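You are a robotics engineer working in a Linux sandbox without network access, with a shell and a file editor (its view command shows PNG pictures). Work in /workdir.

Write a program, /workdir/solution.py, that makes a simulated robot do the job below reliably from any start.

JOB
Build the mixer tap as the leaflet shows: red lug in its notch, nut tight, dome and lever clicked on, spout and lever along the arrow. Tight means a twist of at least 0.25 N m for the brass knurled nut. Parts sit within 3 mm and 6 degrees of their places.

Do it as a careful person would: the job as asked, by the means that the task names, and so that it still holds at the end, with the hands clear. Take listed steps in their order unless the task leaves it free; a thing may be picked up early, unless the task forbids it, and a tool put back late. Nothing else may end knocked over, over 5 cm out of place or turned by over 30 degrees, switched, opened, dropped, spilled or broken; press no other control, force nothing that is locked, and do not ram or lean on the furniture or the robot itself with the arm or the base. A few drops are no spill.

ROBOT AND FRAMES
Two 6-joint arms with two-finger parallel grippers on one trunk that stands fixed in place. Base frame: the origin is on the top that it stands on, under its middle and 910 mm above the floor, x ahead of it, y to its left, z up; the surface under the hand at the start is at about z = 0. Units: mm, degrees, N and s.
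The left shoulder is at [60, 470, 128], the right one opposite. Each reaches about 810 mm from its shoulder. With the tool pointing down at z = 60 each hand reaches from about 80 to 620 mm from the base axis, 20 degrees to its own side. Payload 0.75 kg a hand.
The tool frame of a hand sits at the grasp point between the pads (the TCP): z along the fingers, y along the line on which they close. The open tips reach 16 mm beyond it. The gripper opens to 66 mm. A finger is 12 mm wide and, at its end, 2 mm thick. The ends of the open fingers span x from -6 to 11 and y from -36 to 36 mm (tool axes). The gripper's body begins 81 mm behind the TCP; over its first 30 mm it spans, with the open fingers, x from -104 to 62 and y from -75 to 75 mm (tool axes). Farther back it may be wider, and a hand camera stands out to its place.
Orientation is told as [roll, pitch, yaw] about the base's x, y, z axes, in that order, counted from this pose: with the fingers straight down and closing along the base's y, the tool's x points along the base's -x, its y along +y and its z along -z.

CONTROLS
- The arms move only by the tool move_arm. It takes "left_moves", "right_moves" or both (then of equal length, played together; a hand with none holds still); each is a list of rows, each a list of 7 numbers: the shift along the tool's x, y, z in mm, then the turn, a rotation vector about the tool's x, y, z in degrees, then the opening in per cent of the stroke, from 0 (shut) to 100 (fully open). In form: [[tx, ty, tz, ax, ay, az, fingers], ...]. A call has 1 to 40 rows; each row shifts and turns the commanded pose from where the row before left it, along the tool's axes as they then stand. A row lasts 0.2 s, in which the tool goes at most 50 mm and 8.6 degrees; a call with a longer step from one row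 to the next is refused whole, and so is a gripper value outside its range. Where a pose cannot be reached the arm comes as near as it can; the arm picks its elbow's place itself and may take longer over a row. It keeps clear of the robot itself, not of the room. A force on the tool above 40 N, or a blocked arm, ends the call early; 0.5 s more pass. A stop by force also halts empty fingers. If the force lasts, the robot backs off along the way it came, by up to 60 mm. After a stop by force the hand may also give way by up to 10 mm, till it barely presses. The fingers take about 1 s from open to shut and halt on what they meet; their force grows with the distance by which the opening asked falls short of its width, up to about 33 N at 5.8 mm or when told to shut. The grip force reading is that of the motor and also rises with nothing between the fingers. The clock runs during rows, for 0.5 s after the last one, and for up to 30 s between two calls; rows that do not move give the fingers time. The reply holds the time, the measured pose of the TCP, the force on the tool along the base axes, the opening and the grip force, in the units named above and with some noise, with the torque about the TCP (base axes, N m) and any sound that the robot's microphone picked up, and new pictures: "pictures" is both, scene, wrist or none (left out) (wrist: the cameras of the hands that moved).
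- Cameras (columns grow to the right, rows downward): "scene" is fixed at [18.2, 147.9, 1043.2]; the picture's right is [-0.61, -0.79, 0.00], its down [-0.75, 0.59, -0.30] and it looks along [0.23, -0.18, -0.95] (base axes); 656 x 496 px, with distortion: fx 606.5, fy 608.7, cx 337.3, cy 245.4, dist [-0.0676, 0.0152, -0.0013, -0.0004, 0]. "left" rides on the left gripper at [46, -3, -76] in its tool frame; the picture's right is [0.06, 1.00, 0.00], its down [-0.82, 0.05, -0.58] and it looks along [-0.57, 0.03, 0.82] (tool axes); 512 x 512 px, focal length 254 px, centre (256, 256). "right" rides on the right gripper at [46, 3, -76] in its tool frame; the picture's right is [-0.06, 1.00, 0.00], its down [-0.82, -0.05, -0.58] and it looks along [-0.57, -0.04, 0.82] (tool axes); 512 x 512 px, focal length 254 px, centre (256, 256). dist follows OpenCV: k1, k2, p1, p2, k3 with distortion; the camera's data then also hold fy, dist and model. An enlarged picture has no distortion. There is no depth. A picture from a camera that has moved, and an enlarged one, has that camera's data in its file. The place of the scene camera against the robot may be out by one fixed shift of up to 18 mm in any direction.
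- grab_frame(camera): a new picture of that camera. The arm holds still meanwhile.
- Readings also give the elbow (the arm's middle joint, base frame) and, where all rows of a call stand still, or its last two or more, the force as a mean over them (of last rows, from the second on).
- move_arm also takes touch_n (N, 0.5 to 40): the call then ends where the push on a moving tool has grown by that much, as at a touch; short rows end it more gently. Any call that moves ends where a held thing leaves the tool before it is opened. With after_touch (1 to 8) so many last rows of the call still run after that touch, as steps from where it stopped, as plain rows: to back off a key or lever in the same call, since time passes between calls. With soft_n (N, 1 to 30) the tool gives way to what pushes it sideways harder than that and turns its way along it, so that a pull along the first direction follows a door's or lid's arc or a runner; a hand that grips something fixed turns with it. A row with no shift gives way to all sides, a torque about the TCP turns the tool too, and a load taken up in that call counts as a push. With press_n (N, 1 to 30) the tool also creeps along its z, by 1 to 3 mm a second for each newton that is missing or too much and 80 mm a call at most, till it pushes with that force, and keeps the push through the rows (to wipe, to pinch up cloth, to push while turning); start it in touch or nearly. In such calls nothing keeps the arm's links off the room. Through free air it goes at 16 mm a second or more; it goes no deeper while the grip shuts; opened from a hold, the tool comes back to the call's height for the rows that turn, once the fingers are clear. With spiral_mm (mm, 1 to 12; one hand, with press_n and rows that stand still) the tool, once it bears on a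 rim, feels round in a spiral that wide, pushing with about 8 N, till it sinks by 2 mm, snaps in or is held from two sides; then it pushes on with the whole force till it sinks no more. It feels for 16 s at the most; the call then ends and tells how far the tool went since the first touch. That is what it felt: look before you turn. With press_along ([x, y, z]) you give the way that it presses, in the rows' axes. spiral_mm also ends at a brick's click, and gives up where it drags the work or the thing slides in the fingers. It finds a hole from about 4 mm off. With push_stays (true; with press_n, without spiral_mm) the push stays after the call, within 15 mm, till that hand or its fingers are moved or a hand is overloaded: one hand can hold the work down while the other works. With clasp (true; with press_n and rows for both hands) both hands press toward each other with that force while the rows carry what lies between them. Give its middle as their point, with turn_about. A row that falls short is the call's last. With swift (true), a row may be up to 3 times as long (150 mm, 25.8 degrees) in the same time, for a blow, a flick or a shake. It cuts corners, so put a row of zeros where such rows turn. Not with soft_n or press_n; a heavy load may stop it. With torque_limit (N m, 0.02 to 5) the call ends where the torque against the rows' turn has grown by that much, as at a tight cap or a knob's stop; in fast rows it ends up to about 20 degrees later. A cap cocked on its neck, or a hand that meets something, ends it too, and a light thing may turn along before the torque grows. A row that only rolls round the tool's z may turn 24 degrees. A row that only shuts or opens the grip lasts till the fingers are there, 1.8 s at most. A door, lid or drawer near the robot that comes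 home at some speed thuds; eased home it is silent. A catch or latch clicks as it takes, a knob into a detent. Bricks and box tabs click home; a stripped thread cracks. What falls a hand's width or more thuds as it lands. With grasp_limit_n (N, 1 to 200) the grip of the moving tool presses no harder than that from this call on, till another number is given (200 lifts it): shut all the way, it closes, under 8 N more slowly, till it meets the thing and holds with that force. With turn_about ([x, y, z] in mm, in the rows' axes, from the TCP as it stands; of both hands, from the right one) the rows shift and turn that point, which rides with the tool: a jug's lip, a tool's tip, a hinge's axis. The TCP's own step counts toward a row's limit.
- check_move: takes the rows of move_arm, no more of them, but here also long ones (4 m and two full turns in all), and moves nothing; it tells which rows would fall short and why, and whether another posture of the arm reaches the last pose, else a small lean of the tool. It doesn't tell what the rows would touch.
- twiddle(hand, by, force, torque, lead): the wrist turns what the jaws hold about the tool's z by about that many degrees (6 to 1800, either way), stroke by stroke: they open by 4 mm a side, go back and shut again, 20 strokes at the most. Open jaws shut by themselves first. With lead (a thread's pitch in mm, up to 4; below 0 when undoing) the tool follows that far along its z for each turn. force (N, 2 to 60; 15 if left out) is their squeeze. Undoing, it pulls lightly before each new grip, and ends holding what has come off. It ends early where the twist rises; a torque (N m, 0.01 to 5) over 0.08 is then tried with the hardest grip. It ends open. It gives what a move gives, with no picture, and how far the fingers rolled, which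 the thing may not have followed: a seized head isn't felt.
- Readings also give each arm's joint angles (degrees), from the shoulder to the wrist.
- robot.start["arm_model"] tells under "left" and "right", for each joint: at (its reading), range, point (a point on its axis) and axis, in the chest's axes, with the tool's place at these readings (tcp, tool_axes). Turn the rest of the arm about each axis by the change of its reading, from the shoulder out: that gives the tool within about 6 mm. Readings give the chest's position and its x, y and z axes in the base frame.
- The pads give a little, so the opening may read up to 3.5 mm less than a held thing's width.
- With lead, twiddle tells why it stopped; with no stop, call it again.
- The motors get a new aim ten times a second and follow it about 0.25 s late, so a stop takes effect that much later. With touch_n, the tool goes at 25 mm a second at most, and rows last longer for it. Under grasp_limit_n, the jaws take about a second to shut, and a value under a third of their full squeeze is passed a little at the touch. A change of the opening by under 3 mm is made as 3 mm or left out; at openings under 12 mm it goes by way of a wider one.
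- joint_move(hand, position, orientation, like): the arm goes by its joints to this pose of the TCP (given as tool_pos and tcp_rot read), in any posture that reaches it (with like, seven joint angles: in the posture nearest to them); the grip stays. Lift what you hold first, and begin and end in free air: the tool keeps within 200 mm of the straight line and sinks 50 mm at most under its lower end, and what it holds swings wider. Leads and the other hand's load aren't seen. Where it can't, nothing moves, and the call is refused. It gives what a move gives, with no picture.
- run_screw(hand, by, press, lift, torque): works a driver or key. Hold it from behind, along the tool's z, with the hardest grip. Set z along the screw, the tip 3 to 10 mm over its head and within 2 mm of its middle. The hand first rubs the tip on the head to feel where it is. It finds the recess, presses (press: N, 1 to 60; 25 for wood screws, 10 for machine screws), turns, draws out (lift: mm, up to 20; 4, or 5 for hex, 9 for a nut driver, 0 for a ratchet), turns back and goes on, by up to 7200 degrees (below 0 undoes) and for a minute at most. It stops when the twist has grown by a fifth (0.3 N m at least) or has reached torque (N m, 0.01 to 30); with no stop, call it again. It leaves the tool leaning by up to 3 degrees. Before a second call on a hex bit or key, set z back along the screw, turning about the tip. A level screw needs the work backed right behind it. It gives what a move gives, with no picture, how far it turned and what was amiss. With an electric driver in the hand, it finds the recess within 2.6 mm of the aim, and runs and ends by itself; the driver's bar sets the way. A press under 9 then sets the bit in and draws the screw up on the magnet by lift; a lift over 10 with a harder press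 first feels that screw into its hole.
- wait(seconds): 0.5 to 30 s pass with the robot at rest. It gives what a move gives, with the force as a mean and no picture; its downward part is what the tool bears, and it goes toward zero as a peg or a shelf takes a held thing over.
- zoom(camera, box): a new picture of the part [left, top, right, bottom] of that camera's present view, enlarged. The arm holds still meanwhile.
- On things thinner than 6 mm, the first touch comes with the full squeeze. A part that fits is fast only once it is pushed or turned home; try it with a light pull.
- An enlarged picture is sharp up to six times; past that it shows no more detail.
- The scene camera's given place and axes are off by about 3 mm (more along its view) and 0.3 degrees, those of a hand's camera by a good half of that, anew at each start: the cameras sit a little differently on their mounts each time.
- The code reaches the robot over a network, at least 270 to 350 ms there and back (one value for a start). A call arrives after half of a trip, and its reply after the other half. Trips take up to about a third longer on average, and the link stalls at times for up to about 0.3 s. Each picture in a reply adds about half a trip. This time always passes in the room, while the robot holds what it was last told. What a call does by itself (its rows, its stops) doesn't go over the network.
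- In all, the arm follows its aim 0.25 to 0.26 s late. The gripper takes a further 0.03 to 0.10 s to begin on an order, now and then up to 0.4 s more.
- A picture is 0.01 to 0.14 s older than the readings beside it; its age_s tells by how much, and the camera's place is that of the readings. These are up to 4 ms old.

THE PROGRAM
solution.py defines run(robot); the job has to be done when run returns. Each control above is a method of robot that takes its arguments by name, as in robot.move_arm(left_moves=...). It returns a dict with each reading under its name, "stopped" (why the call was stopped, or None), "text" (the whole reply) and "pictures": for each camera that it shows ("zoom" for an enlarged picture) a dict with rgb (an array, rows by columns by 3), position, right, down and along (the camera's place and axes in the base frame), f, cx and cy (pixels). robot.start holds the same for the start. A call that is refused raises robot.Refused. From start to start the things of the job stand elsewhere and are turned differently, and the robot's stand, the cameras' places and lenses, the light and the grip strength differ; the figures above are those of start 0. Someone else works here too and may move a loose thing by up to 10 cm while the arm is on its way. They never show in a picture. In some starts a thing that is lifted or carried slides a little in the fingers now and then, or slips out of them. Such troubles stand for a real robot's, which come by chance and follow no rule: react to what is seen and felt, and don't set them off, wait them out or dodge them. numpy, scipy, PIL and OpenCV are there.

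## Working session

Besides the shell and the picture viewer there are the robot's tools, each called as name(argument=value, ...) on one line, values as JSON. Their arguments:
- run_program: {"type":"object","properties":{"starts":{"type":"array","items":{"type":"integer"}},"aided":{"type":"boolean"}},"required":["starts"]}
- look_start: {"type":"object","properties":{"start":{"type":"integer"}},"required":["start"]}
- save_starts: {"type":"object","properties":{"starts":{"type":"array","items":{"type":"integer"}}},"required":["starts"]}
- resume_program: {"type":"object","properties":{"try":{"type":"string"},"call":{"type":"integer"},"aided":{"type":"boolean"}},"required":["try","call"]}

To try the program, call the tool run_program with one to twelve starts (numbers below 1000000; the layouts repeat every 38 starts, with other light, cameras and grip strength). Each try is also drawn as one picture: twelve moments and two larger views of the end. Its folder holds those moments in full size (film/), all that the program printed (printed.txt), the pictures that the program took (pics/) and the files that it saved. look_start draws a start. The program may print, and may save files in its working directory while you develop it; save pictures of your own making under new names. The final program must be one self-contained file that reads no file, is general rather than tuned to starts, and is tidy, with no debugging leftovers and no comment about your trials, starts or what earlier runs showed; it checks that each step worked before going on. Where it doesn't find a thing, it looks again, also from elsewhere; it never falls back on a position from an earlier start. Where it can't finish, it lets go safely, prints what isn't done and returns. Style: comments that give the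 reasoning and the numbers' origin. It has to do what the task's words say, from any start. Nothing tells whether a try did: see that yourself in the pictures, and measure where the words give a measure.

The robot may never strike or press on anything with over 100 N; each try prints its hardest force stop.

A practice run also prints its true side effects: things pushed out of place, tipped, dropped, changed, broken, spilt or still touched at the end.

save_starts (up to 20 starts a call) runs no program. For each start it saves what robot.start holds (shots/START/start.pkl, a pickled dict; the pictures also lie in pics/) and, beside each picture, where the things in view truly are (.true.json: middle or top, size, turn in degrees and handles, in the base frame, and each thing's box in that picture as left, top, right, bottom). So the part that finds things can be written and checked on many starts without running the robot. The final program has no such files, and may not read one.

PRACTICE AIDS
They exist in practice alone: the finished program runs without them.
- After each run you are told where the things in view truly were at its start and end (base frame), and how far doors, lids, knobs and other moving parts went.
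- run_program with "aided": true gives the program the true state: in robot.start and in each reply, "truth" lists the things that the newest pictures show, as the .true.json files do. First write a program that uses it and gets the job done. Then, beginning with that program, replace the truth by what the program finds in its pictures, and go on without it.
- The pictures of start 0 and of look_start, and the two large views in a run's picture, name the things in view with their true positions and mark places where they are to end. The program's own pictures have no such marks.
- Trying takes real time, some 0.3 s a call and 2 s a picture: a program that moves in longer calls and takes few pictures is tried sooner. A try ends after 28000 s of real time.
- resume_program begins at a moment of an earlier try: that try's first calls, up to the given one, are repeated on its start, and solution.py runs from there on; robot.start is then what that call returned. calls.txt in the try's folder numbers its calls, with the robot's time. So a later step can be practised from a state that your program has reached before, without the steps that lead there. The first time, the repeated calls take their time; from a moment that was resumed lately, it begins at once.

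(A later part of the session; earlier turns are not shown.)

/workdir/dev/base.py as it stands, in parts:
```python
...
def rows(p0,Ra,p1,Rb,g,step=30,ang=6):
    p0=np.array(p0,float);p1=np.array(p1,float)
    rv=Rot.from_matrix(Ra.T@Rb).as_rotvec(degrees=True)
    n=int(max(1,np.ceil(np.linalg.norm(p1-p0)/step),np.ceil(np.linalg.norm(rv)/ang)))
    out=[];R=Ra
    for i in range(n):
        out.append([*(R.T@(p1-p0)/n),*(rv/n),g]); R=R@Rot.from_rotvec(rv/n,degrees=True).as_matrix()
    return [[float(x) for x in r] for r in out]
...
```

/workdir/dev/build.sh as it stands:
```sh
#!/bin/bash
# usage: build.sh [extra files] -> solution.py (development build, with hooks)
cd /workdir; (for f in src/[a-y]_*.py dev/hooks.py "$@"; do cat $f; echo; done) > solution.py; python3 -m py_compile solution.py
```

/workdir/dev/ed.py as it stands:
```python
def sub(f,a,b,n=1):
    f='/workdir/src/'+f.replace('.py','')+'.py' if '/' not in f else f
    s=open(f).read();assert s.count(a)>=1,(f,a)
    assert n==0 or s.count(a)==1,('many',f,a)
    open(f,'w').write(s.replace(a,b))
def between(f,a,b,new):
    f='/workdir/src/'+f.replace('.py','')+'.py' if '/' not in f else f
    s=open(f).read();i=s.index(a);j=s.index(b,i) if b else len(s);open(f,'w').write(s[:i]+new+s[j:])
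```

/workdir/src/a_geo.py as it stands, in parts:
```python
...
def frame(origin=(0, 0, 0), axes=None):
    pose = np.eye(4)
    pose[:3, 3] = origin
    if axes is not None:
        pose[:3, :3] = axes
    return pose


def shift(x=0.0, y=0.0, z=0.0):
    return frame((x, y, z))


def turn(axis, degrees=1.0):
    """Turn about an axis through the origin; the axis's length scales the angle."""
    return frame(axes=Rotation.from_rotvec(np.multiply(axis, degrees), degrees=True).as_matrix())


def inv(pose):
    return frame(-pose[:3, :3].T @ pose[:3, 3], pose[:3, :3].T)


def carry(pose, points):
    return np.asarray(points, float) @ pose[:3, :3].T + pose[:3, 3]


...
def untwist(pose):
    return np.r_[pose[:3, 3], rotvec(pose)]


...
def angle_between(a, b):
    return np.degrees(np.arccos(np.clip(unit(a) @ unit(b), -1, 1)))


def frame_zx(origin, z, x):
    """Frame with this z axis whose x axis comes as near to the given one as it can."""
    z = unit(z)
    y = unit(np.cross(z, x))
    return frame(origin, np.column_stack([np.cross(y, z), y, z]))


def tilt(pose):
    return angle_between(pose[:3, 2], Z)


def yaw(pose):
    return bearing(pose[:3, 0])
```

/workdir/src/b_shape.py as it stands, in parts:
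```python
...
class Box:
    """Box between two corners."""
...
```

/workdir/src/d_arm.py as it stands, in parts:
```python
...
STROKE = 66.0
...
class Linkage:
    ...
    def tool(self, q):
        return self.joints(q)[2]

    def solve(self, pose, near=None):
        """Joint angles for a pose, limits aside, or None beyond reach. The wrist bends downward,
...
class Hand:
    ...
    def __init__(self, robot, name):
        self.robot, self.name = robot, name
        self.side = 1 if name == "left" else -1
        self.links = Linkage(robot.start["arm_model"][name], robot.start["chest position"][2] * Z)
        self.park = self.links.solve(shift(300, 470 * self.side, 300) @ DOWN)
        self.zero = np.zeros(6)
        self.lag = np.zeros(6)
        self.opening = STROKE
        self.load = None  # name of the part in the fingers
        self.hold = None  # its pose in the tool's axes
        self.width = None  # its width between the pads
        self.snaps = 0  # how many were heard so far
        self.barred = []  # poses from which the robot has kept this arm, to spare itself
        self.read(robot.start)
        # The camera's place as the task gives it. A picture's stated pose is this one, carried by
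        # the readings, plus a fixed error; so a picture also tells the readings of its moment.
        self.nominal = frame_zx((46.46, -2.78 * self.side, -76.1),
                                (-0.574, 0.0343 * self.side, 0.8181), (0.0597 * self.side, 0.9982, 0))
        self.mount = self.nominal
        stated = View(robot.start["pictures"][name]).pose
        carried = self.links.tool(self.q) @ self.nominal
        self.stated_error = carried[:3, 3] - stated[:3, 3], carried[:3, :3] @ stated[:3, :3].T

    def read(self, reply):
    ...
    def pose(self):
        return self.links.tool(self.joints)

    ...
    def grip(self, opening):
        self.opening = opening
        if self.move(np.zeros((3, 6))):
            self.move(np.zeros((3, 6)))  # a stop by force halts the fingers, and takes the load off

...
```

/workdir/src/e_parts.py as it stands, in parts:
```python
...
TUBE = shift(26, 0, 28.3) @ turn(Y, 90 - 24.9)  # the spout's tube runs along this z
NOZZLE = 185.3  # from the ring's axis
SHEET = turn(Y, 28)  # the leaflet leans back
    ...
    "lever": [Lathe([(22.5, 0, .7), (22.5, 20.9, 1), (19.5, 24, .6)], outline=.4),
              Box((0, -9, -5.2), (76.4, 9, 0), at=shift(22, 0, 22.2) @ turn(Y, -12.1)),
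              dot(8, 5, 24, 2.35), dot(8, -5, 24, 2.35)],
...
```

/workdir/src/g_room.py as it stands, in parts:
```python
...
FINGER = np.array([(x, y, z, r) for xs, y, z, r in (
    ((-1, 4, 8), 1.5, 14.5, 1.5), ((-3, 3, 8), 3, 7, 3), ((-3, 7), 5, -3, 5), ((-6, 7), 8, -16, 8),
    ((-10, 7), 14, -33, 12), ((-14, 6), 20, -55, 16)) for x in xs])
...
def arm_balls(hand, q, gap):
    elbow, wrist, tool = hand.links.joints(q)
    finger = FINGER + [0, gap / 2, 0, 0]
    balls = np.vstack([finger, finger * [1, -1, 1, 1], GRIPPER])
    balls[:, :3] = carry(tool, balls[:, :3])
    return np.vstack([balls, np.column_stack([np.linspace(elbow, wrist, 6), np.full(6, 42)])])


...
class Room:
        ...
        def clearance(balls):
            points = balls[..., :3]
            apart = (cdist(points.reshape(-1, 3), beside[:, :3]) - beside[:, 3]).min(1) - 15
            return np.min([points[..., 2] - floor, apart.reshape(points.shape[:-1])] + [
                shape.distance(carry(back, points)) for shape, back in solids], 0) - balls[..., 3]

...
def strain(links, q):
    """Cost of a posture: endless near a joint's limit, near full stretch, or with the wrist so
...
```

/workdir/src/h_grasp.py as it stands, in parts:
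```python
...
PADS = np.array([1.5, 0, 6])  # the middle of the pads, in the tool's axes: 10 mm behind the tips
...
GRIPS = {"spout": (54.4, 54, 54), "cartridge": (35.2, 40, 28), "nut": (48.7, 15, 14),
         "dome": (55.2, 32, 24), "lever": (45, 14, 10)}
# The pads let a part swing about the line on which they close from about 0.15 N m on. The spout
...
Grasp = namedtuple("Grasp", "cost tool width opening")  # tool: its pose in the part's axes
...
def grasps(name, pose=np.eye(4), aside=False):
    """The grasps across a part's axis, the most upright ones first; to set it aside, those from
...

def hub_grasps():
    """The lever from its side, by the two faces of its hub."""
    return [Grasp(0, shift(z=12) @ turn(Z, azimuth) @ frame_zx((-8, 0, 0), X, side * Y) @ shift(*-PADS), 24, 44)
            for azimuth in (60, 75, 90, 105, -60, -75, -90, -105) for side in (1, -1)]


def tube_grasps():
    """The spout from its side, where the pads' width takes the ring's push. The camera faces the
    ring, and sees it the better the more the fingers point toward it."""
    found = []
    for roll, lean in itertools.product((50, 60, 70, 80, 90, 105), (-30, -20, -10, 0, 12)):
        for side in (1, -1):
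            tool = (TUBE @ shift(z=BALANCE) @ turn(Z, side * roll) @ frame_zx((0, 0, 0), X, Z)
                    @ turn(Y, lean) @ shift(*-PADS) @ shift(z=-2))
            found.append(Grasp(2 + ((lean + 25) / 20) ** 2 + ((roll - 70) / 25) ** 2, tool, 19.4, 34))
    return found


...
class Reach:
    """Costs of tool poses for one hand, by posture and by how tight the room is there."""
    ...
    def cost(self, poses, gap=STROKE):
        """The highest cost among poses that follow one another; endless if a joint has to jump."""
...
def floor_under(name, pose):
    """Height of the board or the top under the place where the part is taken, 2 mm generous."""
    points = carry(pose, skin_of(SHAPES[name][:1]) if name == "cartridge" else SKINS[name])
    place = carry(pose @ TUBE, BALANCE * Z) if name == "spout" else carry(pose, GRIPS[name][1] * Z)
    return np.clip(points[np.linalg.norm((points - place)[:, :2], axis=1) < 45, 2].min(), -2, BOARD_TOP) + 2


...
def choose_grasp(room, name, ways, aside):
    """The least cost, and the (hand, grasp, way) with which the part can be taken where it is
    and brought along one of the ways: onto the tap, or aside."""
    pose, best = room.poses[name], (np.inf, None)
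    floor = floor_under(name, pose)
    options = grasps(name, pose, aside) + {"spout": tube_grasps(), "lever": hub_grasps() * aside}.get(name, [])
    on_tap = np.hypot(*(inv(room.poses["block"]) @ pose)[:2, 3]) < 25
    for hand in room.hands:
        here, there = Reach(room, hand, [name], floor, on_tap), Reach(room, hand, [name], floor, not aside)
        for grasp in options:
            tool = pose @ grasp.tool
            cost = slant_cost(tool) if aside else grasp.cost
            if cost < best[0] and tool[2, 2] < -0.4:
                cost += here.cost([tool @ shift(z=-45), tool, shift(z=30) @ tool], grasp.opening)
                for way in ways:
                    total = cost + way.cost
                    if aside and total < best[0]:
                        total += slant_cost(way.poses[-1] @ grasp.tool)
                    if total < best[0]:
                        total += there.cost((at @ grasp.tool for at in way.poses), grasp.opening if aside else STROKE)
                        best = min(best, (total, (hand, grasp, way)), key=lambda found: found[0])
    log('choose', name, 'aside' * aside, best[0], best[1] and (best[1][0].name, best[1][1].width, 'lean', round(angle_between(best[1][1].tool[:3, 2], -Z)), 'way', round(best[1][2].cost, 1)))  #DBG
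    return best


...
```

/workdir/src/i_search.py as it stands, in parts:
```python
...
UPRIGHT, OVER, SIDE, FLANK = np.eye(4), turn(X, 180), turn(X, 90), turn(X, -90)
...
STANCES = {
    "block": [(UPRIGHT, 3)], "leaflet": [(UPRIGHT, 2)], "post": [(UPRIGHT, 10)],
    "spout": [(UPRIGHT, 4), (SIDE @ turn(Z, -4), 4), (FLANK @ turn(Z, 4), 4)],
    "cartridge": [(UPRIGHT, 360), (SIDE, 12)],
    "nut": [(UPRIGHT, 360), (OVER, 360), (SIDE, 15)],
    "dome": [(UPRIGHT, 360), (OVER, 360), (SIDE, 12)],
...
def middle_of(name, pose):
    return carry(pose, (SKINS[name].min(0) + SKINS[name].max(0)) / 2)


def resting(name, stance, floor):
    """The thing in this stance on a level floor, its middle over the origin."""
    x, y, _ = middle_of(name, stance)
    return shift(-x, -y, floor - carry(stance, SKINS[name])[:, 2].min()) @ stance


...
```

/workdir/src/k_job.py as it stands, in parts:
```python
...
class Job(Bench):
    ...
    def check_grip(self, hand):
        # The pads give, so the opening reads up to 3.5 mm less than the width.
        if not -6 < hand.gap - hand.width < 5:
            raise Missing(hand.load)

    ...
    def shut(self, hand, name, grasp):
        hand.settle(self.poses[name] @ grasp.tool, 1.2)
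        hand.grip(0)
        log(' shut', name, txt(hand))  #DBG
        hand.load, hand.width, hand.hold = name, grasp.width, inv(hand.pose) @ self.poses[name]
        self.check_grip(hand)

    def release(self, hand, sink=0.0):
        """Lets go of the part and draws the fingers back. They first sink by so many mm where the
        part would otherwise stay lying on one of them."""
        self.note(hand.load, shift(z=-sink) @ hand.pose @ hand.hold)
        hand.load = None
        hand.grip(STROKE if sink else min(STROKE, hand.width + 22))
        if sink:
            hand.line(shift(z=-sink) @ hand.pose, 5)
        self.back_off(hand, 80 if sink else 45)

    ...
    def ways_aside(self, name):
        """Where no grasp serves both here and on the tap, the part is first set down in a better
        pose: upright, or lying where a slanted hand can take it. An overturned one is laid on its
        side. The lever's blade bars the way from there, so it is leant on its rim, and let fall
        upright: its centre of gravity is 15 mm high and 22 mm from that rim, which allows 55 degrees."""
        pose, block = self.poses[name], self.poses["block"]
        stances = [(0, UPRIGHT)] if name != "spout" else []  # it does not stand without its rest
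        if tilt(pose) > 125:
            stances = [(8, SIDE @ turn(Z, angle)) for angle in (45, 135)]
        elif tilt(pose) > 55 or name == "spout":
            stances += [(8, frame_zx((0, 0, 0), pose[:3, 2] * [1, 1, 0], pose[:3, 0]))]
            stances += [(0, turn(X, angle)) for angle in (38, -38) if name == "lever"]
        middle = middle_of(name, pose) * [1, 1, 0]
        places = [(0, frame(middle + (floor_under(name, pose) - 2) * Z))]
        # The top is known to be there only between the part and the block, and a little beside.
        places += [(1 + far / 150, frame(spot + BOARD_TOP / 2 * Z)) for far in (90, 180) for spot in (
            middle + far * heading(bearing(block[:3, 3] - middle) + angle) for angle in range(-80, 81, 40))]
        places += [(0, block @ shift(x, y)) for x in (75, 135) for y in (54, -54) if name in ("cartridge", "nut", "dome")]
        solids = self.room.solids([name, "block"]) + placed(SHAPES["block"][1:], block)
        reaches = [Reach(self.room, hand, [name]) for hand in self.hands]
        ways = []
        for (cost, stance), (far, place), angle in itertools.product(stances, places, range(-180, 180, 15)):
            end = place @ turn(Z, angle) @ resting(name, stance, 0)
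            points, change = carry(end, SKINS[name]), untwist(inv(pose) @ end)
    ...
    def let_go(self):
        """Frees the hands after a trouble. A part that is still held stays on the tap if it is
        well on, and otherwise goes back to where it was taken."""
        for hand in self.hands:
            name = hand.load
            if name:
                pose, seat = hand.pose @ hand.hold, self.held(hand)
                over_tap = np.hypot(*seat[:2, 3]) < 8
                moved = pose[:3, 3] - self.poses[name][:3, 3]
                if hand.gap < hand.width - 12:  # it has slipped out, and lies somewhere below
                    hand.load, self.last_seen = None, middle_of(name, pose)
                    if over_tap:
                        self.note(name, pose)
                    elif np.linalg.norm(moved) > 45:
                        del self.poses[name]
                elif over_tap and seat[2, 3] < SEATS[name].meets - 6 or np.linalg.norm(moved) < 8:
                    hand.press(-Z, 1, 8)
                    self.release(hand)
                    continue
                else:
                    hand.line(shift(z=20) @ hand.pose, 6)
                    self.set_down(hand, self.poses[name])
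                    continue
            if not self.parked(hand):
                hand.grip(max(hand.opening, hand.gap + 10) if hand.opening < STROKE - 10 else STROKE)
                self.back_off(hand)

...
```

```bash
cd /workdir; cat src/i_search.py src/j_bench.py; cat dev/plan2.py dev/par.sh dev/lg.sh
```

```text
# ---------------------------------------------------------------------------------------------
# Searching the top: all pictures are laid onto level planes, where a thing's edges coincide
# at their true height while shadows and things at other heights blur
# ---------------------------------------------------------------------------------------------
CELL, LEVEL = 2.5, 6.0
UPRIGHT, OVER, SIDE, FLANK = np.eye(4), turn(X, 180), turn(X, 90), turn(X, -90)
# How each thing may lie, and the steps in which its heading is tried (some 4 mm at its far end).
STANCES = {
    "block": [(UPRIGHT, 3)], "leaflet": [(UPRIGHT, 2)], "post": [(UPRIGHT, 10)],
    "spout": [(UPRIGHT, 4), (SIDE @ turn(Z, -4), 4), (FLANK @ turn(Z, 4), 4)],
    "cartridge": [(UPRIGHT, 360), (SIDE, 12)],
    "nut": [(UPRIGHT, 360), (OVER, 360), (SIDE, 15)],
    "dome": [(UPRIGHT, 360), (OVER, 360), (SIDE, 12)],
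    "lever": [(UPRIGHT, 8), (OVER @ turn(Y, 12), 8), (SIDE, 8), (FLANK, 8)],
}


def middle_of(name, pose):
    return carry(pose, (SKINS[name].min(0) + SKINS[name].max(0)) / 2)


def resting(name, stance, floor):
    """The thing in this stance on a level floor, its middle over the origin."""
    x, y, _ = middle_of(name, stance)
    return shift(-x, -y, floor - carry(stance, SKINS[name])[:, 2].min()) @ stance


class Ground:
    """The edges of many views over a patch of the top, between two corners."""

    def __init__(self, views, low, high):
        self.views, self.low = views, np.array(low, float)
        axes = [np.arange(a, b, CELL) for a, b in zip(low, high)]
        self.cells = np.stack(np.meshgrid(*axes, [0.0], indexing="ij"), -1)[:, :, 0]
        self.logs = [cv2.GaussianBlur(np.log(view.rgb.astype(np.float32) + 25), (0, 0), 0.7)
                     for view in views]
        self.levels = {}

    def level(self, k):
        """Evidence of an edge in each of 8 directions, at the k-th height. Directions are
        averaged as doubled angles, in which those that disagree cancel. Steep views count most."""
        if k not in self.levels:
            points = self.cells + k * LEVEL * Z
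            total, cover = 0, 0.3
            for view, image in zip(self.views, self.logs):
                pixels = view.project(points)
                weight = cv2.erode(view.shows(pixels).astype(np.uint8), np.ones((5, 5))) * np.maximum(
                    unit(view.pose[:3, 3] - points)[..., 2], 0).astype(np.float32) ** 4
                flat = sample(image, pixels)
                gx, gy = (cv2.Sobel(flat, -1, j, 1 - j, scale=0.25) for j in (0, 1))
                xx, yy, xy = (cv2.transform(g, np.full((1, 3), 1 / 3)) for g in (gx * gx, gy * gy, gx * gy))
                total = total + weight * (xx - yy + 2j * xy) / (xx + yy + 0.12 ** 2)
                cover = cover + weight
            self.levels[k] = [np.pad(np.real(total / cover * np.exp(-1j * np.pi * d / 4)).astype(np.float32), 110)
                              for d in range(8)]
        return self.levels[k]

    def match(self, name, pose, headings):
        """For each cell the best score of the thing's edges, as seen from above, and its heading.
        The edges are grouped by direction and by end, and the groups' roots are averaged: one
        strong line is then worth little unless the rest shows as well."""
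        points, tangents, weights, _ = seen_edges(placed(SHAPES[name], pose), 2000 * Z, 3.0)
        normals = bearing(tangents.T) + 90
        kinds = np.round(normals / 45) % 4 + 4 * (points[:, np.ptp(points[:, :2], axis=0).argmax()] > 0)
        groups = [np.cumsum(weights * (kinds == kind) * (np.abs(tangents[:, 2]) < 0.7)) for kind in range(8)]
        groups = [np.searchsorted(sums, (np.arange(12) + 0.5) * sums[-1] / 12) for sums in groups if sums[-1] > 3]
        rows, columns = self.cells.shape[:2]
        best, best_heading = np.full((2, rows, columns), -1, np.float32)
        for angle in headings:
            spots = np.round(carry(turn(Z, angle), points) / [CELL, CELL, LEVEL]).astype(int) + [110, 110, 0]
            directions = np.round((normals + angle) / 22.5).astype(int) % 8
            score = 0
            for group in groups:
                part = sum(self.level(k)[d][i:i + rows, j:j + columns]
                           for (i, j, k), d in zip(spots[group], directions[group]))
                score = score + np.sqrt(np.clip(part / 12, 0, 0.5))
            best_heading[score > best] = angle
            best = np.maximum(best, score)
        return (best / len(groups)) ** 2, best_heading

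    def peaks(self, name, floors, solids, count):
        """Likely poses: the best few of each stance, floor and half turn that are clear of the
        solids. The half turns are kept apart because a long thing looks much alike either way."""
        for (stance, step), floor in itertools.product(STANCES[name], floors):
            pose = resting(name, stance, floor)
            clear = clear_of(solids, self.cells + middle_of(name, pose)) > 8
            for first in range(-90, 270, max(step, 180)):
                score, angles = self.match(name, pose, range(first, first + 180, step))
                score *= clear & (score >= cv2.dilate(score, np.ones((13, 13))))
                for at in zip(*np.unravel_index(np.argsort(-score, None)[:count], score.shape)):
                    if score[at] > 0.05:
                        yield frame(self.cells[at]) @ turn(Z, angles[at]) @ pose

    def candidates(self, name, floors, solids, count=3):
        """The likely poses, each fitted to the seven pictures that show it best; best fit first."""
        fits = []
        for pose in self.peaks(name, floors, solids, count):
            middle = middle_of(name, pose)
            views = best_views(self.views, middle, 7)
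            fit = fit_shape(SHAPES[name], views, pose, doubt(5, (12, 12, 8), inv(pose) @ frame(middle)),
                            reach=9, step=3, others=solids, slack=1.1)
            if clear_of(solids, carry(fit.pose, SKINS[name])).min() > -9:
                fits.append(fit)
        return sorted(fits, key=lambda fit: -fit.merit)


def best_views(views, point, count):
    """Those that show the point from nearest and steepest."""
    views = [view for view in views if view.shows(view.project(point))]
    return sorted(views, key=lambda view: ((view.pose[:3, 3] - point) ** 2).sum()
                  / max(view.pose[2, 3] - point[2], 1))[:count]


def tint(views, points, solids, channel):
    """For each row of points, how strongly red (channel 0) or blue (2) the visible ones look."""
    total, count = 0, 1.0
    for view in views:
        pixels = view.project(points)
        shown = view.shows(pixels) & ~hidden_by(solids, points.reshape(-1, 3), view.pose[:3, 3]).reshape(
            points.shape[:-1])
        colour = np.log(sample(view.rgb, pixels) + 25.0)
        # Red over green, or blue over green, in the logarithm: wood has 0.2 and -0.3.
        total = total + (shown * np.clip((colour[..., channel] - colour[..., 1] - 0.3 + 0.1 * channel) / 0.3, 0, 1)).sum(-1)
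        count = count + shown.sum(-1)
    return total / count


def lug_turned(views, pose, solids):
    """The cartridge's pose turned about its axis to where its lug and stripe look reddest, and
    how red that is."""
    marks = [(0, -21.2, 24.5), (0, -19.5, 28), (0, -18.2, 31), (0, -18.2, 36), (0, -16, 40.6), (0, -14, 40.6)]
    turns = [pose @ turn(Z, a) for a in range(0, 360, 3)]
    solids = solids + placed(SHAPES["cartridge"][:3], pose)
    red = tint(views, np.array([carry(turned, marks) for turned in turns]), solids, 0)
    red = sum(np.roll(red, k) for k in range(-2, 3)) / 5
    return turns[np.argmax(red)], red.max()


def recognise(name, views, poses, solids):
    """The best fit in close views, from these poses. Each is also tried overturned, and tipped
    as over the board's edge."""
    shapes = SHAPES[name][:2] if name == "cartridge" else SHAPES[name]
    own = frame(middle_of(name, np.eye(4)))
    tips = [np.eye(4)] + [turn(heading(a), 22) for a in range(0, 360, 60) if name != "spout"]
    fits = []
    for pose, flip, tip in itertools.product(poses, (UPRIGHT, OVER), tips):
        middle = frame(middle_of(name, pose))
        start = middle @ tip @ inv(middle) @ pose @ own @ flip @ inv(own)
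        fits.append(fit_shape(shapes, views, start, doubt(6, 9, own), reach=11, step=3,
                              others=solids, guesses=40, slack=0.4))
    best = max(fits, key=lambda fit: fit.merit)
    log('  recognise', name, [(round(float(f.score), 2), int(tilt(f.pose))) for f in sorted(fits, key=lambda f: -f.score)[:9]])  #DBG
    pose = best.pose
    if name == "cartridge":
        pose, red = lug_turned(views, pose, solids)
        log('  red', red)  #DBG
        if red < 0.15:  # the lug lies underneath
            best.pose = pose @ turn(Z, bearing(-pose[2, :2]) + 90)
            return best
    return fit_shape(SHAPES[name], views, pose, doubt(2, 4, own), reach=3, others=solids, slack=0.4)
# ---------------------------------------------------------------------------------------------
# Getting about, and looking
# ---------------------------------------------------------------------------------------------
# Places on the left half of the top that a survey looks down on; each picture spans some
# 700 by 350 mm. The right hand takes their mirror images.
SURVEY = ((200, 390), (350, 300), (180, 190), (330, 90), (230, 0))
WIDER_SURVEY = ((250, 600), (450, 480), (450, 220), (270, 260), (60, 250), (380, 0), (120, 60))
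FOUND = 0.28  # right fits find 35 to 75 per cent of the edges, wrong ones under 25
# Two thirds of the merit that a part has in close views: chrome mirrors its surroundings, and a
# plain round thing fits other round things in part.
RECOGNISED = {"spout": 0.22, "cartridge": 0.3, "nut": 0.42, "dome": 0.4, "lever": 0.35}


class Bench:
    """Moves the hands through the room, and keeps what is known of it up to date."""

    def __init__(self, robot):
        self.robot = robot
        self.hands = [Hand(robot, "left"), Hand(robot, "right")]
        self.room = Room(self.hands)
        self.poses = self.room.poses
        self.seated = {}  # the parts on the tap, and their poses in the block's axes

    def travel(self, hand, q):
        path = None if q is None else self.room.route(hand, q)
        if path is None:
            raise Trouble(f"the {hand.name} arm finds no clear way")
        if path:
            hand.follow(path)

    def parked(self, hand):
        return np.abs(hand.joints - hand.park).max() < 10

    def park(self, hand):
        if not self.parked(hand):
            self.travel(hand, hand.park)

    def go(self, hand, pose):
        self.park(self.hands[hand is self.hands[0]])
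        self.travel(hand, None if pose is None else hand.links.solve(pose))

    def viewpoint(self, hand, points, distance, azimuth, slant, solids=(), taken=None):
        """Cost and pose of the best view near the wished one. The solids should not hide the
        points, and the line of sight should be 35 degrees from that of a pose already taken."""
        reach = Reach(self.room, hand, margin=20)
        target = (points.min(0) + points.max(0)) / 2
        best = np.inf, None
        for wish, turned, slanted, farther in sorted(
                ((turned / 40) ** 2 + ((slanted - slant) / 15) ** 2 + farther / 40, turned, slanted, farther)
                for turned in range(-160, 181, 20) for slanted in range(0, 57, 8) for farther in (0, 50, 110)):
            if wish > min(best[0], 30):
                break
            pose = aimed(hand, target, distance + farther, azimuth + turned, slanted)
            cost = wish + reach.cost([pose])
            if cost < best[0]:
                eye = carry(pose, hand.mount[:3, 3])
                cost += 12 * hidden_by(solids, points, eye).mean()
                if taken is not None:
                    cost += max(35 - angle_between(eye - target, carry(taken, hand.mount[:3, 3]) - target), 0) / 2
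                best = min(best, (cost, pose), key=lambda found: found[0])
        return best

    def survey(self, hand, places):
        """Pictures from high above these places."""
        views = []
        for x, y in places:
            pose = self.viewpoint(hand, np.array([[x, y, 0.0]]), 390, -90 * hand.side, 0)[1]
            if pose is not None:
                self.go(hand, pose)
                views.append(hand.look())
        return views

    def close_views(self, points, distance, but, slant=24):
        """Two enlarged pictures of the points, from either side of the arm that sees them best.
        but names the things that the points belong to."""
        def wishes(hand):
            outward, solids = bearing(points.mean(0) - hand.links.shoulder), self.room.solids(but)
            first = self.viewpoint(hand, points, distance, outward - 45, slant, solids)
            return first, self.viewpoint(hand, points, distance, outward + 45, slant, solids, first[1])

        # A hand that is at work already spares the swap of arms.
        hand, spots = min(((hand, wishes(hand)) for hand in self.hands), key=lambda option: sum(
            min(cost, 60) for cost, _ in option[1]) + 5 * self.parked(option[0]))
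        views = []
        for _, pose in spots:
            if pose is not None:
                self.go(hand, pose)
                views.append(hand.look(points, 14))
        return views

    # -- the block ------------------------------------------------------------------------------
    def set_block(self, pose):
        self.poses["block"] = pose
        self.poses.update({name: pose @ seat for name, seat in self.seated.items()})

    def tap(self, but=None):
        """The shapes of the block and of what is on it, in its axes."""
        return SHAPES["block"] + [shape for name, seat in self.seated.items() if name != but
                                  for shape in placed(SHAPES[name], seat)]

    def spot_block(self, views):
        """Finds the block in a survey. Each picture is fitted by itself, which allows for an
        arm whose errors are not yet known. Gives whether it is there."""
        best = FOUND, None
        for pose in Ground(views, (-20, -420), (560, 420)).peaks("block", [BLOCK_TOP - 36.5], FIXTURES, 3):
            fits = [fit_shape(self.tap(), [view], pose, doubt(8, 4, inv(pose) @ view.pose), reach=16,
                              step=4, guesses=60, slack=0.6) for view in best_views(views, pose[:3, 3], 3)]
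            score = sum(fit.score * fit.seen for fit in fits) / (sum(fit.seen for fit in fits) + 300)
            best = max(best, (score, pose), key=lambda found: found[0])
        log('spot block', best[0], best[1] is not None and untwist(best[1]))  #DBG
        if best[1] is not None:
            self.set_block(best[1])
        return best[1] is not None

    def find_block(self, hand):
        """Surveys until the block is found. Gives the pictures."""
        other = self.hands[hand is self.hands[0]]
        views = []
        for hand, places in itertools.product((hand, other), (SURVEY, WIDER_SURVEY)):
            fresh = self.survey(hand, [(x, y * hand.side) for x, y in places])
            views += fresh
            if self.spot_block(fresh):
                return views
        raise Trouble("the block is not to be seen")

    def sight_block(self, hand):
        """Pictures of the block from four sides, each with the block's fit in it."""
        block = self.poses["block"]
        target = carry(block, [(30, 0, 20)])
        outward = bearing(target[0] - hand.links.shoulder)
        views = []
        for aside, slant in ((-60, 24), (0, 28), (70, 24), (140, 0)):
            self.go(hand, self.viewpoint(hand, target, 290, outward + aside, slant)[1])
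            views.append(hand.look())
        seat_camera(hand, views)
        sightings = []
        for view in views:
            view.pose = hand.links.tool(view.q + hand.zero) @ hand.mount
            cov = doubt(10, 4, inv(block) @ view.pose)
            fit = max((fit_shape(self.tap(), [view], start, cov, reach=reach, step=4, guesses=200)
                       for start, reach in ((block, 45), (block, 20), *((f.pose, 15) for _, f in sightings[-1:]))),
                      key=lambda fit: fit.score)
            fit = fit_shape(self.tap(), [view], fit.pose, cov, reach=3)
            log(' block', fit.score, untwist(inv(block) @ fit.pose))  #DBG
            if fit.score > 0.2:
                sightings.append((view, fit))
        return views, sightings

    def calibrate(self):
        """Finds the block, and by it each arm's errors. Gives all the pictures taken meanwhile."""
        views = [hand.view(self.robot.start["pictures"][hand.name]) for hand in self.hands]
        for hand in self.hands:
            self.park(hand)
        sightings = []
        for hand in self.hands:
            own = []
            for _ in range(3):
                views += self.find_block(hand)
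                more, own = self.sight_block(hand)
                views += more
                if len(own) >= 3:
                    break
            sightings += own
        block, misses = zero_joints(self.hands, sightings, self.poses["block"])
        block, misses = zero_joints(self.hands, [s for s, miss in zip(sightings, misses) if miss < 6], block)
        log('calibrated', untwist(block), misses, self.hands[0].zero, self.hands[1].zero)  #DBG
        self.set_block(block)
        for view in views:
            view.pose = view.hand.links.tool(view.q + view.hand.zero) @ view.hand.mount
        dump(views, block)  #DBG
        return views

    # -- loose things ---------------------------------------------------------------------------
    def map_room(self, views):
        """Notes where all loose things are. The plainest come first, so that their edges are not
        taken for those of the others. What isn't found now is searched for when it is needed."""
        facing = [fit for fit in Ground(views, (300, -450), (800, 450)).candidates("leaflet", [5], FIXTURES, 5)
                  if fit.pose[0, 0] > 0]
        if facing:
            pose = max(facing, key=lambda fit: fit.score).pose
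            self.poses["leaflet's room"] = shift(*pose[:2, 3]) @ turn(Z, yaw(pose))
        low, high = (0, -540), (580, 540)
        for name in ("spout", "nut", "dome", "cartridge", "lever"):
            self.confirm(name, views, low, high, (0, BOARD_TOP))
        if "spout" in self.poses and tilt(self.poses["spout"]) < 15:
            self.poses["post"] = self.poses["spout"] @ shift(NOZZLE)  # it bears the nozzle
        else:
            posts = self.candidates("post", views, low, high, [BOARD_TOP], 8)
            log('post', [(round(f.merit, 2), f.pose[:3, 3].round()) for f in posts[:3]])  #DBG
            if posts and posts[0].merit > 0.25:
                self.poses["post"] = posts[0].pose

    def candidates(self, name, views, low, high, floors, count=3):
        """Likely fits between two corners, with the leaflet and the parts already known masked."""
        known = [shape for other in (*GRIPS, "leaflet's room") if other != name and other in self.poses
                 for shape in placed(SHAPES[other], self.poses[other])]
        ground = Ground([view.without(known) for view in views], low, high)
        return ground.candidates(name, floors, self.room.solids([name, "post"]), count)

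    def confirm(self, name, views, low, high, floors):
        """Looks closely at the likeliest places between two corners until the part is recognised.
        Gives whether it was."""
        fits = self.candidates(name, views, low, high, floors)
        for _ in range(4):
            if not fits:
                break
            place = middle_of(name, fits[0].pose)
            near = [np.linalg.norm(middle_of(name, fit.pose) - place) < 45 for fit in fits]
            if self.inspect(name, [fit.pose for fit in itertools.compress(fits, near)][:3]):
                return True
            fits = [fit for fit, done in zip(fits, near) if not done]
        return False

    def inspect(self, name, poses):
        """Looks closely where the part may lie, and notes its pose if it does. Gives whether."""
        self.poses[name] = poses[0]
        points = np.vstack([carry(pose, SKINS[name]) for pose in poses])
        views = self.close_views(points, 280 if name == "spout" else 215, [name])
        fit = recognise(name, views, poses, self.room.solids([name, "post"]))
        log('inspect', name, fit.merit, fit.score, round(fit.seen), 'mid', middle_of(name, fit.pose).round(), 'tilt', round(tilt(fit.pose)), 'yaw', round(yaw(fit.pose)))  #DBG
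        [keep('insp ' + name, view, [(name, fit.pose)]) for view in views]  #DBG
        self.poses[name] = fit.pose
        if fit.merit < RECOGNISED[name]:
            del self.poses[name]
        return name in self.poses

    def search(self, name, near):
        """Finds a part that has been moved or has fallen: round a place first, then all over."""
        self.poses.pop(name, None)
        floors = (0, BOARD_TOP, BLOCK_TOP)
        if near is not None:
            hand = min(self.hands, key=lambda hand: np.linalg.norm(near - hand.links.shoulder))
            views = self.survey(hand, [(near + 100 * heading(a))[:2] for a in range(0, 360, 72)])
            if self.confirm(name, views, near[:2] - 230, near[:2] + 230, floors):
                return
        views = []
        for places in (SURVEY, WIDER_SURVEY):
            for hand in sorted(self.hands, key=self.parked):
                views += self.survey(hand, [(x, y * hand.side) for x, y in places])
            if self.confirm(name, views, (-80, -700), (640, 700), floors):
                return
        raise Lost(f"the {name} is nowhere to be seen")
exec(open('/workdir/dev/plan.py').read().split('for s in')[0])
# dropped parts at random places and stances: can the planner bring them home, in how many moves?
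rng=np.random.default_rng(int(sys.argv[1]))
for it in range(int(sys.argv[2])):
    s=int(rng.integers(38));r=R();r.start=pickle.load(open(f'/workdir/shots/{s}/start.pkl','rb'));T={NAMES.get(k,k):v for k,v in start_truth(s).items()}
    j=Job(r);OUT.clear();t0=time.time()
    for n in T:
        if n!='board': j.poses[n+"'s room"*(n=='leaflet')]=guess(n,T[n])[0]
    j.poses['post']=frame((*T['board']['centre'][:2],9))@turn(Z,T['board']['yaw'])@shift(202,103) if 'board' in T else shift(392,-212,9)
    n=list(SEATS)[it%5]
    for m in SEATS:
        if m==n: break
        j.note(m,j.on_axis(SEATS[m].home))
    st=STANCES[n][1:][int(rng.integers(len(STANCES[n])-1))][0]
    while True:
        xy=rng.uniform((90,-380),(440,380));P=shift(*xy)@turn(Z,rng.uniform(0,360))@resting(n,st@turn(Z,rng.uniform(0,360)*(n=='cartridge')),9*(xy[0]>150))
        pts=carry(P,SKINS[n])
        if min(clear_of(j.room.solids([n]),pts+k*Z).min() for k in (0,25))>3: break
    j.poses[n]=P;res=[]
    for k in range(4):
        cc,c=choose_grasp(j.room,n,j.ways_home(n),False)
        if cc>12:
            oc,o=choose_grasp(j.room,n,j.ways_aside(n),True)
            if o is not None and (c is None or oc<cc+3 and not k):
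                E=o[2].poses[-1];res.append('aside%.0f(%s t%.0f d%.0f)'%(oc,o[0].name[0],tilt(E),np.linalg.norm(middle_of(n,E)[:2]-middle_of(n,j.poses[n])[:2])))
                if n=='lever':
                    m=middle_of(n,E)
                    if tilt(E)<50: E=shift(*m[:2])@turn(Z,yaw(E))@resting(n,UPRIGHT,9)
                    else: E=shift(*m[:2])@turn(Z,yaw(E))@resting(n,SIDE if (frame_zx((0,0,0),Z,E[:3,0])[:3,1]@E[:3,2])<0 else FLANK,9)
                j.poses[n]=E;continue
        res.append('home%.0f'%cc if c else 'NONE');break
    print(s,n,xy.round(),'t%.0f'%tilt(P),'gap %.0f'%min(clear_of(j.room.solids([n]),pts+k*Z).min() for k in (0,25)),*res,'%.0fs'%(time.time()-t0),flush=True)
#!/bin/bash
# par.sh script args : run over the survey starts on two cores
f=$1; shift
export OMP_NUM_THREADS=1 OPENBLAS_NUM_THREADS=1
(python3 $f ${A:-0 1 5 7 8 11 12} > /tmp/a.txt 2>&1 & python3 $f ${B:-14 18 25 29 32 33 37} > /tmp/b.txt 2>&1; wait; cat /tmp/a.txt /tmp/b.txt)
#!/bin/bash
# lg.sh START [from-pattern] : condensed log of last run
d=$(ls -d /workdir/runs/*_start$1 | tail -1)
sed -n "/${2:-.}/,\$p" $d/log.txt | grep -v -E '^  turned|^   step|^  File|^    [a-z^~]|^Traceback|^$|^ +\^' | sed -E 's/np.float64\(([^)]*)\)/\1/g; s/ +/ /g; s/; the commanded pose is now the measured one//' | cut -c1-${W:-170}
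```

```bash
cd /workdir; cat dev/ed.py; cat dev/plan.py; cat > /tmp/e.py <<'EOF'
exec(open('/workdir/dev/ed.py').read())
sub('e_parts','''NOZZLE = 185.3''','''BLADE = shift(22, 0, 22.2) @ turn(Y, -12.1) @ shift(z=-2.6)  # the lever's blade runs along this x
NOZZLE = 185.3''')
sub('e_parts','''Box((0, -9, -5.2), (76.4, 9, 0), at=shift(22, 0, 22.2) @ turn(Y, -12.1)),''','''Box((0, -9, -2.6), (76.4, 9, 2.6), at=BLADE),''')
between('h_grasp','def hub_grasps','def tube_grasps','''def blade_grasps():
    """The lever from its side, by the faces of its blade: there is room for a finger under that."""
    return [Grasp(0, BLADE @ shift(out) @ turn(Z, side * azimuth) @ frame_zx((-2, 0, 0), X, way * Y) @ shift(*-PADS), 5.2, 44)
            for out in (28, 45) for azimuth in (60, 75, 90, 105, 120) for side in (1, -1) for way in (1, -1)]


''')
sub('h_grasp','hub_grasps() * aside','blade_grasps() * aside')
sub('h_grasp','"lever": (45, 14, 10)','"lever": (45, 14, 7)')
sub('k_job','''            stances += [(8, frame_zx((0, 0, 0), pose[:3, 2] * [1, 1, 0], pose[:3, 0]))]
            stances += [(0, turn(X, angle)) for angle in (38, -38) if name == "lever"]
''','''            stances += [(0, turn(X, 35)), (0, turn(X, -35))] if name == "lever" else [
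                (8, frame_zx((0, 0, 0), pose[:3, 2] * [1, 1, 0], pose[:3, 0]))]
''')
EOF
python3 /tmp/e.py; sed -i 's/n=list(SEATS)\[it%5\]/n=list(SEATS)[it%5] if len(sys.argv)<4 else sys.argv[3]/' dev/plan2.py; dev/build.sh; time A="1 10 lever" B="2 10 lever" dev/par.sh dev/plan2.py
```

```text
def sub(f,a,b,n=1):
    f='/workdir/src/'+f.replace('.py','')+'.py' if '/' not in f else f
    s=open(f).read();assert s.count(a)>=1,(f,a)
    assert n==0 or s.count(a)==1,('many',f,a)
    open(f,'w').write(s.replace(a,b))
def between(f,a,b,new):
    f='/workdir/src/'+f.replace('.py','')+'.py' if '/' not in f else f
    s=open(f).read();i=s.index(a);j=s.index(b,i) if b else len(s);open(f,'w').write(s[:i]+new+s[j:])
exec(open('/workdir/dev/dv.py').read())
import os;os.chdir('/tmp');exec(open('/workdir/dev/hooks.py').read())
OUT=[]
def log(*a): OUT.append(' '.join(str(round(float(x),1) if isinstance(x,(float,np.floating)) else x) for x in a))
class R: pass
for s in map(int,sys.argv[1:]):
    r=R();r.start=pickle.load(open(f'/workdir/shots/{s}/start.pkl','rb'));T={NAMES.get(k,k):v for k,v in start_truth(s).items()}
    j=Job(r);OUT.clear();t0=time.time()
    for n in T:
        if n!='board': j.poses[n+"'s room"*(n=='leaflet')]=guess(n,T[n])[0]
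    j.poses['post']=frame((*T['board']['centre'][:2],9))@turn(Z,T['board']['yaw'])@shift(202,103) if 'board' in T else shift(392,-212,9)
    if T['spout']['tilt']<20: j.poses['post']=j.poses['spout']@shift(NOZZLE)
    for n in SEATS:
        if n in T:
            for P in guess(n,T[n]):
                j.poses[n]=P
                cc,c=choose_grasp(j.room,n,j.ways_home(n),False)
                if cc>12: choose_grasp(j.room,n,j.ways_aside(n),True);continue
                a=yaw(inv(j.poses['block'])@c[2].poses[-1]) if n in HEADED else 0
                if n=='spout' and (abs(a)>1 or c[1].width<30):
                    j.note(n,j.on_axis(60,a));k=choose_stroke(j.room,n,[g for g in grasps(n) if g.cost<3],j.on_axis(11,a),-a);j.seated.pop(n)
        j.note(n,j.on_axis(SEATS[n].home))
        if n=='spout': j.fast.add(n);choose_stroke(j.room,n,swivel_grasps(),j.poses[n],-4)
        if n=='nut': choose_stroke(j.room,n,[g for g in grasps(n) if g.cost<3],j.poses[n],-300)
    import re
    print(s,f'{time.time()-t0:.0f}s',re.sub(r"np.float64|[(),']|choose |lean |way |ight|eft|\.0\b| 19.4| 54.4| 35.2| 48.7| 55.2| 45\b|tridge|troke",'',' | '.join(OUT)),flush=True)
17 lever [238. 249.] t90 gap 97 aside3(l t35 d0) home2 2s
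3 lever [354.  29.] t168 gap 19 NONE 1s
4 lever [ 249. -278.] t168 gap 75 aside15(r t90 d0) aside3(r t35 d0) home2 7s
19 lever [308. 210.] t168 gap 24 aside12(l t90 d0) aside3(l t35 d0) home3 3s
16 lever [388.  71.] t168 gap 51 aside20(l t90 d90) aside6(l t35 d0) home2 3s
22 lever [269. 192.] t90 gap 21 aside3(l t35 d0) home2 1s
2 lever [119. 270.] t90 gap 45 aside3(l t35 d0) home5 2s
11 lever [372. 352.] t90 gap 34 aside3(l t35 d0) home4 2s
13 lever [412. 248.] t90 gap 39 aside3(l t35 d0) home2 1s
10 lever [223. 171.] t168 gap 88 aside13(l t90 d0) aside3(l t35 d0) home6 7s
31 lever [194. 239.] t168 gap 107 aside12(l t90 d0) aside3(l t35 d0) home2 7s
30 lever [ 156. -338.] t90 gap 15 aside3(r t35 d0) home3 1s
11 lever [312. 355.] t90 gap 100 aside3(l t35 d0) home4 2s
1 lever [201. 322.] t168 gap 42 aside13(l t90 d0) aside3(l t35 d0) home3 3s
26 lever [ 127. -227.] t168 gap 87 aside14(r t90 d90) aside3(r t35 d0) home2 6s
18 lever [380.  -1.] t90 gap 32 aside9(l t35 d90) home3 1s
29 lever [ 166. -303.] t90 gap 47 aside3(r t35 d0) home2 2s
22 lever [404. 255.] t90 gap 100 aside3(l t35 d0) home2 2s
29 lever [153.  79.] t90 gap 23 NONE 1s
32 lever [266. 332.] t90 gap 93 aside3(l t35 d0) home2 2s
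real	0m29.566s
user	0m57.070s
sys	0m0.188s
```

```bash
cd /workdir; cat > /tmp/e.py <<'EOF'
exec(open('/workdir/dev/ed.py').read())
between('k_job','''        stances = [(0, UPRIGHT)] if name != "spout"''','''        middle = middle_of(name, pose) * [1, 1, 0]''','''        stances = [(0, UPRIGHT)] if name != "spout" else []  # it does not stand without its rest
        if tilt(pose) > 125:
            stances = [(8, SIDE @ turn(Z, angle)) for angle in (45, 135)]
        elif tilt(pose) > 55 and name == "lever":
            stances = [(0, turn(X, angle)) for angle in (35, -35)]
        elif tilt(pose) > 55 or name == "spout":
            stances += [(8, frame_zx((0, 0, 0), pose[:3, 2] * [1, 1, 0], pose[:3, 0]))]
        if name == "lever":
            stances += [(25, frame(axes=pose[:3, :3]))]  # as a last resort, out of a corner as it lies
''')
sub('k_job','''        if not -6 < hand.gap - hand.width < 5:''','''        if not max(hand.grasp.width - 6, 1) < hand.gap < hand.grasp.width + 5:''')
sub('k_job','hand.load, hand.width, hand.hold = name, grasp.width, inv(hand.pose) @ self.poses[name]','hand.load, hand.grasp, hand.hold = name, grasp, inv(hand.pose) @ self.poses[name]')
sub('k_job','hand.grip(STROKE if sink else min(STROKE, hand.width + 22))','hand.grip(STROKE if sink else hand.grasp.opening)')
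sub('k_job','if hand.gap < hand.width - 12:','if hand.gap < max(hand.grasp.width - 12, 1):')
sub('d_arm','''        self.width = None  # its width between the pads
''','''        self.grasp = None  # how it was taken
''')
EOF
python3 /tmp/e.py; grep -n 'hand.width' src/*; dev/build.sh; time A="1 10 lever" B="2 10 lever" dev/par.sh dev/plan2.py | grep -E 'NONE|aside[23][0-9]'; ls runs | tail -8; grep -h 'shut' runs/022*start10/log.txt | head -30
```

```text
3 lever [354.  29.] t168 gap 19 NONE 1s
16 lever [388.  71.] t168 gap 51 aside20(l t90 d90) aside6(l t35 d0) home2 4s
29 lever [153.  79.] t90 gap 23 NONE 1s
020_start0
021_start5
022_start0
022_start10
022_start12
022_start2
022_start25
022_start5
 shut spout t=242.6 gap=20.3 F=[-1.6 -1.8  1.7] T=[-0.01 -0.03  0.02]
 shut spout t=270.9 gap=19.8 F=[1.4 0.9 1.9] T=[-0.06  0.17  0.02]
 shut spout t=298.3 gap=20.2 F=[ 0.7 -0.1  2.9] T=[-0.04  0.04  0.06]
 shut spout t=361.1 gap=20.3 F=[ 0.  -1.1  4.4] T=[-0.11 -0.09 -0.01]
 shut spout t=390.1 gap=0.0 F=[-2.  -2.5 10.8] T=[-0.14 -0.07  0.  ]
    self.shut(hand, name, grasp)
  File "solution.py", line 1610, in shut
 shut spout t=451.3 gap=20.3 F=[ 0.6  0.3 -0.4] T=[ 0.04  0.   -0.01]
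 shut spout t=515.9 gap=52.8 F=[1.8 2.8 0.2] T=[-0.2   0.07 -0.01]
 shut cartridge t=565.5 gap=33.6 F=[-0.8 -3.4  1.6] T=[ 0.15 -0.07 -0.01]
 shut nut t=656.3 gap=46.6 F=[ 0.4 -0.7 -0.7] T=[0.02 0.01 0.03]
 shut nut t=779.9 gap=53.0 F=[ 1.4 -1.2 -0.3] T=[-0.04 -0.03  0.03]
 shut nut t=826.3 gap=46.6 F=[-0.1  1.   2.2] T=[ 0.04 -0.08  0.03]
 shut nut t=906.4 gap=46.4 F=[ 0.2  0.2 -0.5] T=[-0.04  0.04 -0.05]
 shut nut t=983.4 gap=48.0 F=[0.  0.  2.1] T=[-0.05  0.1   0.04]
 shut nut t=1032.1 gap=47.4 F=[ 1.3  1.5 -0.3] T=[-0.34 -0.19 -0.02]
 shut nut t=1077.4 gap=47.0 F=[1.9 4.2 0. ] T=[0.06 0.17 0.01]
 shut nut t=1128.4 gap=46.1 F=[0.8 0.2 0.3] T=[ 0.32  0.2  -0.02]
 shut nut t=1181.6 gap=46.1 F=[-0.3  0.2 -0.6] T=[-0.22 -0.23  0.01]
real	0m30.631s
user	0m59.385s
sys	0m0.143s
```

```bash
cd /workdir; cat > /tmp/p3.py <<'EOF'
src=open('/workdir/dev/plan2.py').read()
src=src.replace("    j.poses[n]=P;res=[]","""    j.poses[n]=P;res=[]
    if it!=int(sys.argv[4]): continue
    print('block',j.poses['block'][:3,3],yaw(j.poses['block']),'lever',P[:3,3],yaw(P),P[:3,2],'in block',untwist(inv(j.poses['block'])@P))
    fl=floor_under(n,P);print('floor',fl)
    for h in j.hands:
        R_=Reach(j.room,h,[n],fl);rows=[]
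        for g in grasps(n,P,True)+blade_grasps():
            t=P@g.tool
            if t[2,2]<-0.4:
                q=h.links.solve(t)
                if strain(h.links,q)<np.inf:
                    room=R_.clearance(arm_balls(h,q,g.opening));rows.append((min(room[:2*len(FINGER)].min()-1,room[2*len(FINGER):].min()-4),room[:2*len(FINGER)].min(),room[2*len(FINGER):].min(),g.width,R_.cost([t@shift(z=-45),t,shift(z=30)@t],g.opening),angle_between(t[:3,2],-Z)))
        print(h.name,len(rows));[print(np.round(r,1)) for r in sorted(rows,reverse=True)[:4]]
    print(len(j.ways_aside(n)))
""")
exec(src)
EOF
python3 /tmp/p3.py 1 10 lever 1; python3 /tmp/p3.py 2 10 lever 8
```

```text
block [144.32   5.54  66.  ] -15.999999999999996 lever [373.32  -6.79  36.53] 118.70341793967317 [-0.1   0.18 -0.98] in block [ 223.53   51.27  -29.47  -65.   -155.77   -6.83]
floor 11.0
left 60
[-4.5 -3.5  5.  45.   inf 10.6]
[-8.2 -6.2 -4.2 45.   inf 20.4]
[-8.4 -7.4 20.1 45.   inf 23. ]
[-8.5 -7.5 30.7 45.   inf 37.3]
right 87
[ 6.3  7.3 14.5 45.   1.8 41.7]
[ 6.1  7.1 11.6 45.   inf 57. ]
[ 5.5  6.5 13.3 45.   2.8 42. ]
[ 4.2  5.2 12.5 45.   inf 56.7]
223
3 lever [354.  29.] t168 gap 19 NONE 2s
block [340.28 -57.36  66.  ] 139.0 lever [112.39  68.94  31.5 ] 40.547827840074575 [ 0.65 -0.76  0.  ] in block [254.85  54.19 -34.5   65.08 -75.46 -75.46]
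floor 11.0
left 60
[-9.6 -2.8 -5.6  5.2  inf 30. ]
[-10.6  -0.4  -6.6   5.2   inf  15. ]
[-10.9   2.   -6.9   5.2   inf  30. ]
[-11.5  -3.1  -7.5   5.2   inf  30. ]
right 36
[-9.6 -2.8 -5.6  5.2  inf 30. ]
[-10.6  -0.4  -6.6   5.2   inf  15. ]
[-10.9   2.   -6.9   5.2   inf  30. ]
[-11.5  -3.1  -7.5   5.2   inf  30. ]
185
29 lever [153.  79.] t90 gap 23 NONE 2s
```

```bash
cd /workdir; cat > /tmp/e.py <<'EOF'
exec(open('/workdir/dev/ed.py').read())
sub('i_search','(OVER @ turn(Y, 12), 8), (SIDE, 8), (FLANK, 8)]','(OVER @ turn(Y, 12), 8), (SIDE @ turn(Z, -8), 8), (FLANK @ turn(Z, 8), 8)]')
EOF
python3 /tmp/e.py; dev/build.sh; cat >> /tmp/p3.py <<'EOF'
EOF
sed -i 's/    print(len(j.ways_aside(n)))/    W=j.ways_aside(n);print(len(W),sorted({(round(w.cost,1),*middle_of(n,w.poses[-1]).round()) for w in W}))/' /tmp/p3.py; python3 /tmp/p3.py 1 10 lever 1 | tail -2 | sed 's/np.float64//g'; python3 -c "
exec(open('/workdir/dev/dv.py').read())
for st,_ in STANCES['lever']:
    P=resting('lever',st,0);print(carry(P,[(0,0,0),(0,0,24)]).round(1),carry(P@BLADE,[(76,0,0),(0,0,0)]).round(1))
"
```

```text
223 [(9.6, (279.0), (79.0), (54.0)), (9.6, (328.0), (115.0), (54.0)), (9.6, (348.0), (-61.0), (54.0)), (10.2, (204.0), (129.0), (54.0)), (10.2, (303.0), (202.0), (54.0)), (10.2, (342.0), (-151.0), (54.0)), (26.6, (328.0), (115.0), (21.0)), (27.2, (204.0), (129.0), (21.0)), (27.2, (303.0), (202.0), (21.0)), (27.2, (342.0), (-151.0), (21.0))]
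3 lever [354.  29.] t168 gap 19 NONE 2s
[[-37.6   0.    0. ]
 [-37.6   0.   24. ]] [[ 59.2   0.   35.6]
 [-15.1   0.   19.7]]
[[-40.8   0.   27.5]
 [-35.8  -0.    4.1]] [[ 61.3  -0.   12.9]
 [-14.7  -0.   13. ]]
[[-37.3  19.1  22.5]
 [-37.3  -4.9  22.5]] [[ 58.6 -16.5   9. ]
 [-15.   -0.6  19.4]]
[[-37.3 -19.1  22.5]
 [-37.3   4.9  22.5]] [[ 58.6  16.5   9. ]
 [-15.    0.6  19.4]]
```

```bash
cd /workdir; sed -i 's/(OVER @ turn(Y, 12), 8)/(OVER @ turn(Y, 7), 8)/' src/i_search.py; dev/build.sh; python3 - <<'EOF'
s=open('/tmp/p3.py').read()
s=s.replace("    W=j.ways_aside(n);","""    h=j.hands[1];R_=Reach(j.room,h,[n],fl);W=j.ways_aside(n)
    G=[g for g in grasps(n,P,True) if (P@g.tool)[2,2]<-.4 and R_.cost([P@g.tool@shift(z=-45),P@g.tool,shift(z=30)@P@g.tool],g.opening)<np.inf];print(len(G))
    rows=[]
    for g in G:
        for w in W:
            t=w.poses[-1]@g.tool;q=h.links.solve(t)
            if t[2,2]<-.4 and strain(h.links,q)<np.inf:
                room=R_.clearance(arm_balls(h,q,g.opening));rows.append((min(room[:2*len(FINGER)].min()-1,room[2*len(FINGER):].min()-4),room[:2*len(FINGER)].min(),room[2*len(FINGER):].min(),w.cost,R_.cost([a@g.tool for a in w.poses],g.opening)))
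    [print(np.round(r,1)) for r in sorted(rows,reverse=True)[:6]]
    """)
open('/tmp/p3.py','w').write(s)
EOF
python3 /tmp/p3.py 1 10 lever 1 | tail -9 | sed 's/np.float64//g' | cut -c1-200
```

```text
5
[-0.7  0.8  3.3 27.2  inf]
[-1.5 -0.5  4.4 27.2  inf]
[-1.5 -0.5  5.4 27.2  inf]
[-1.5 -0.5  6.8 27.2  inf]
[-2.5 -1.5  2.4 27.2  inf]
[-2.5 -1.5  5.3 27.2  inf]
224 [(9.6, (279.0), (79.0), (54.0)), (9.6, (328.0), (115.0), (54.0)), (9.6, (348.0), (-61.0), (54.0)), (10.2, (204.0), (129.0), (54.0)), (10.2, (303.0), (202.0), (54.0)), (10.2, (342.0), (-151.0), (54
3 lever [354.  29.] t173 gap 19 NONE 2s
```

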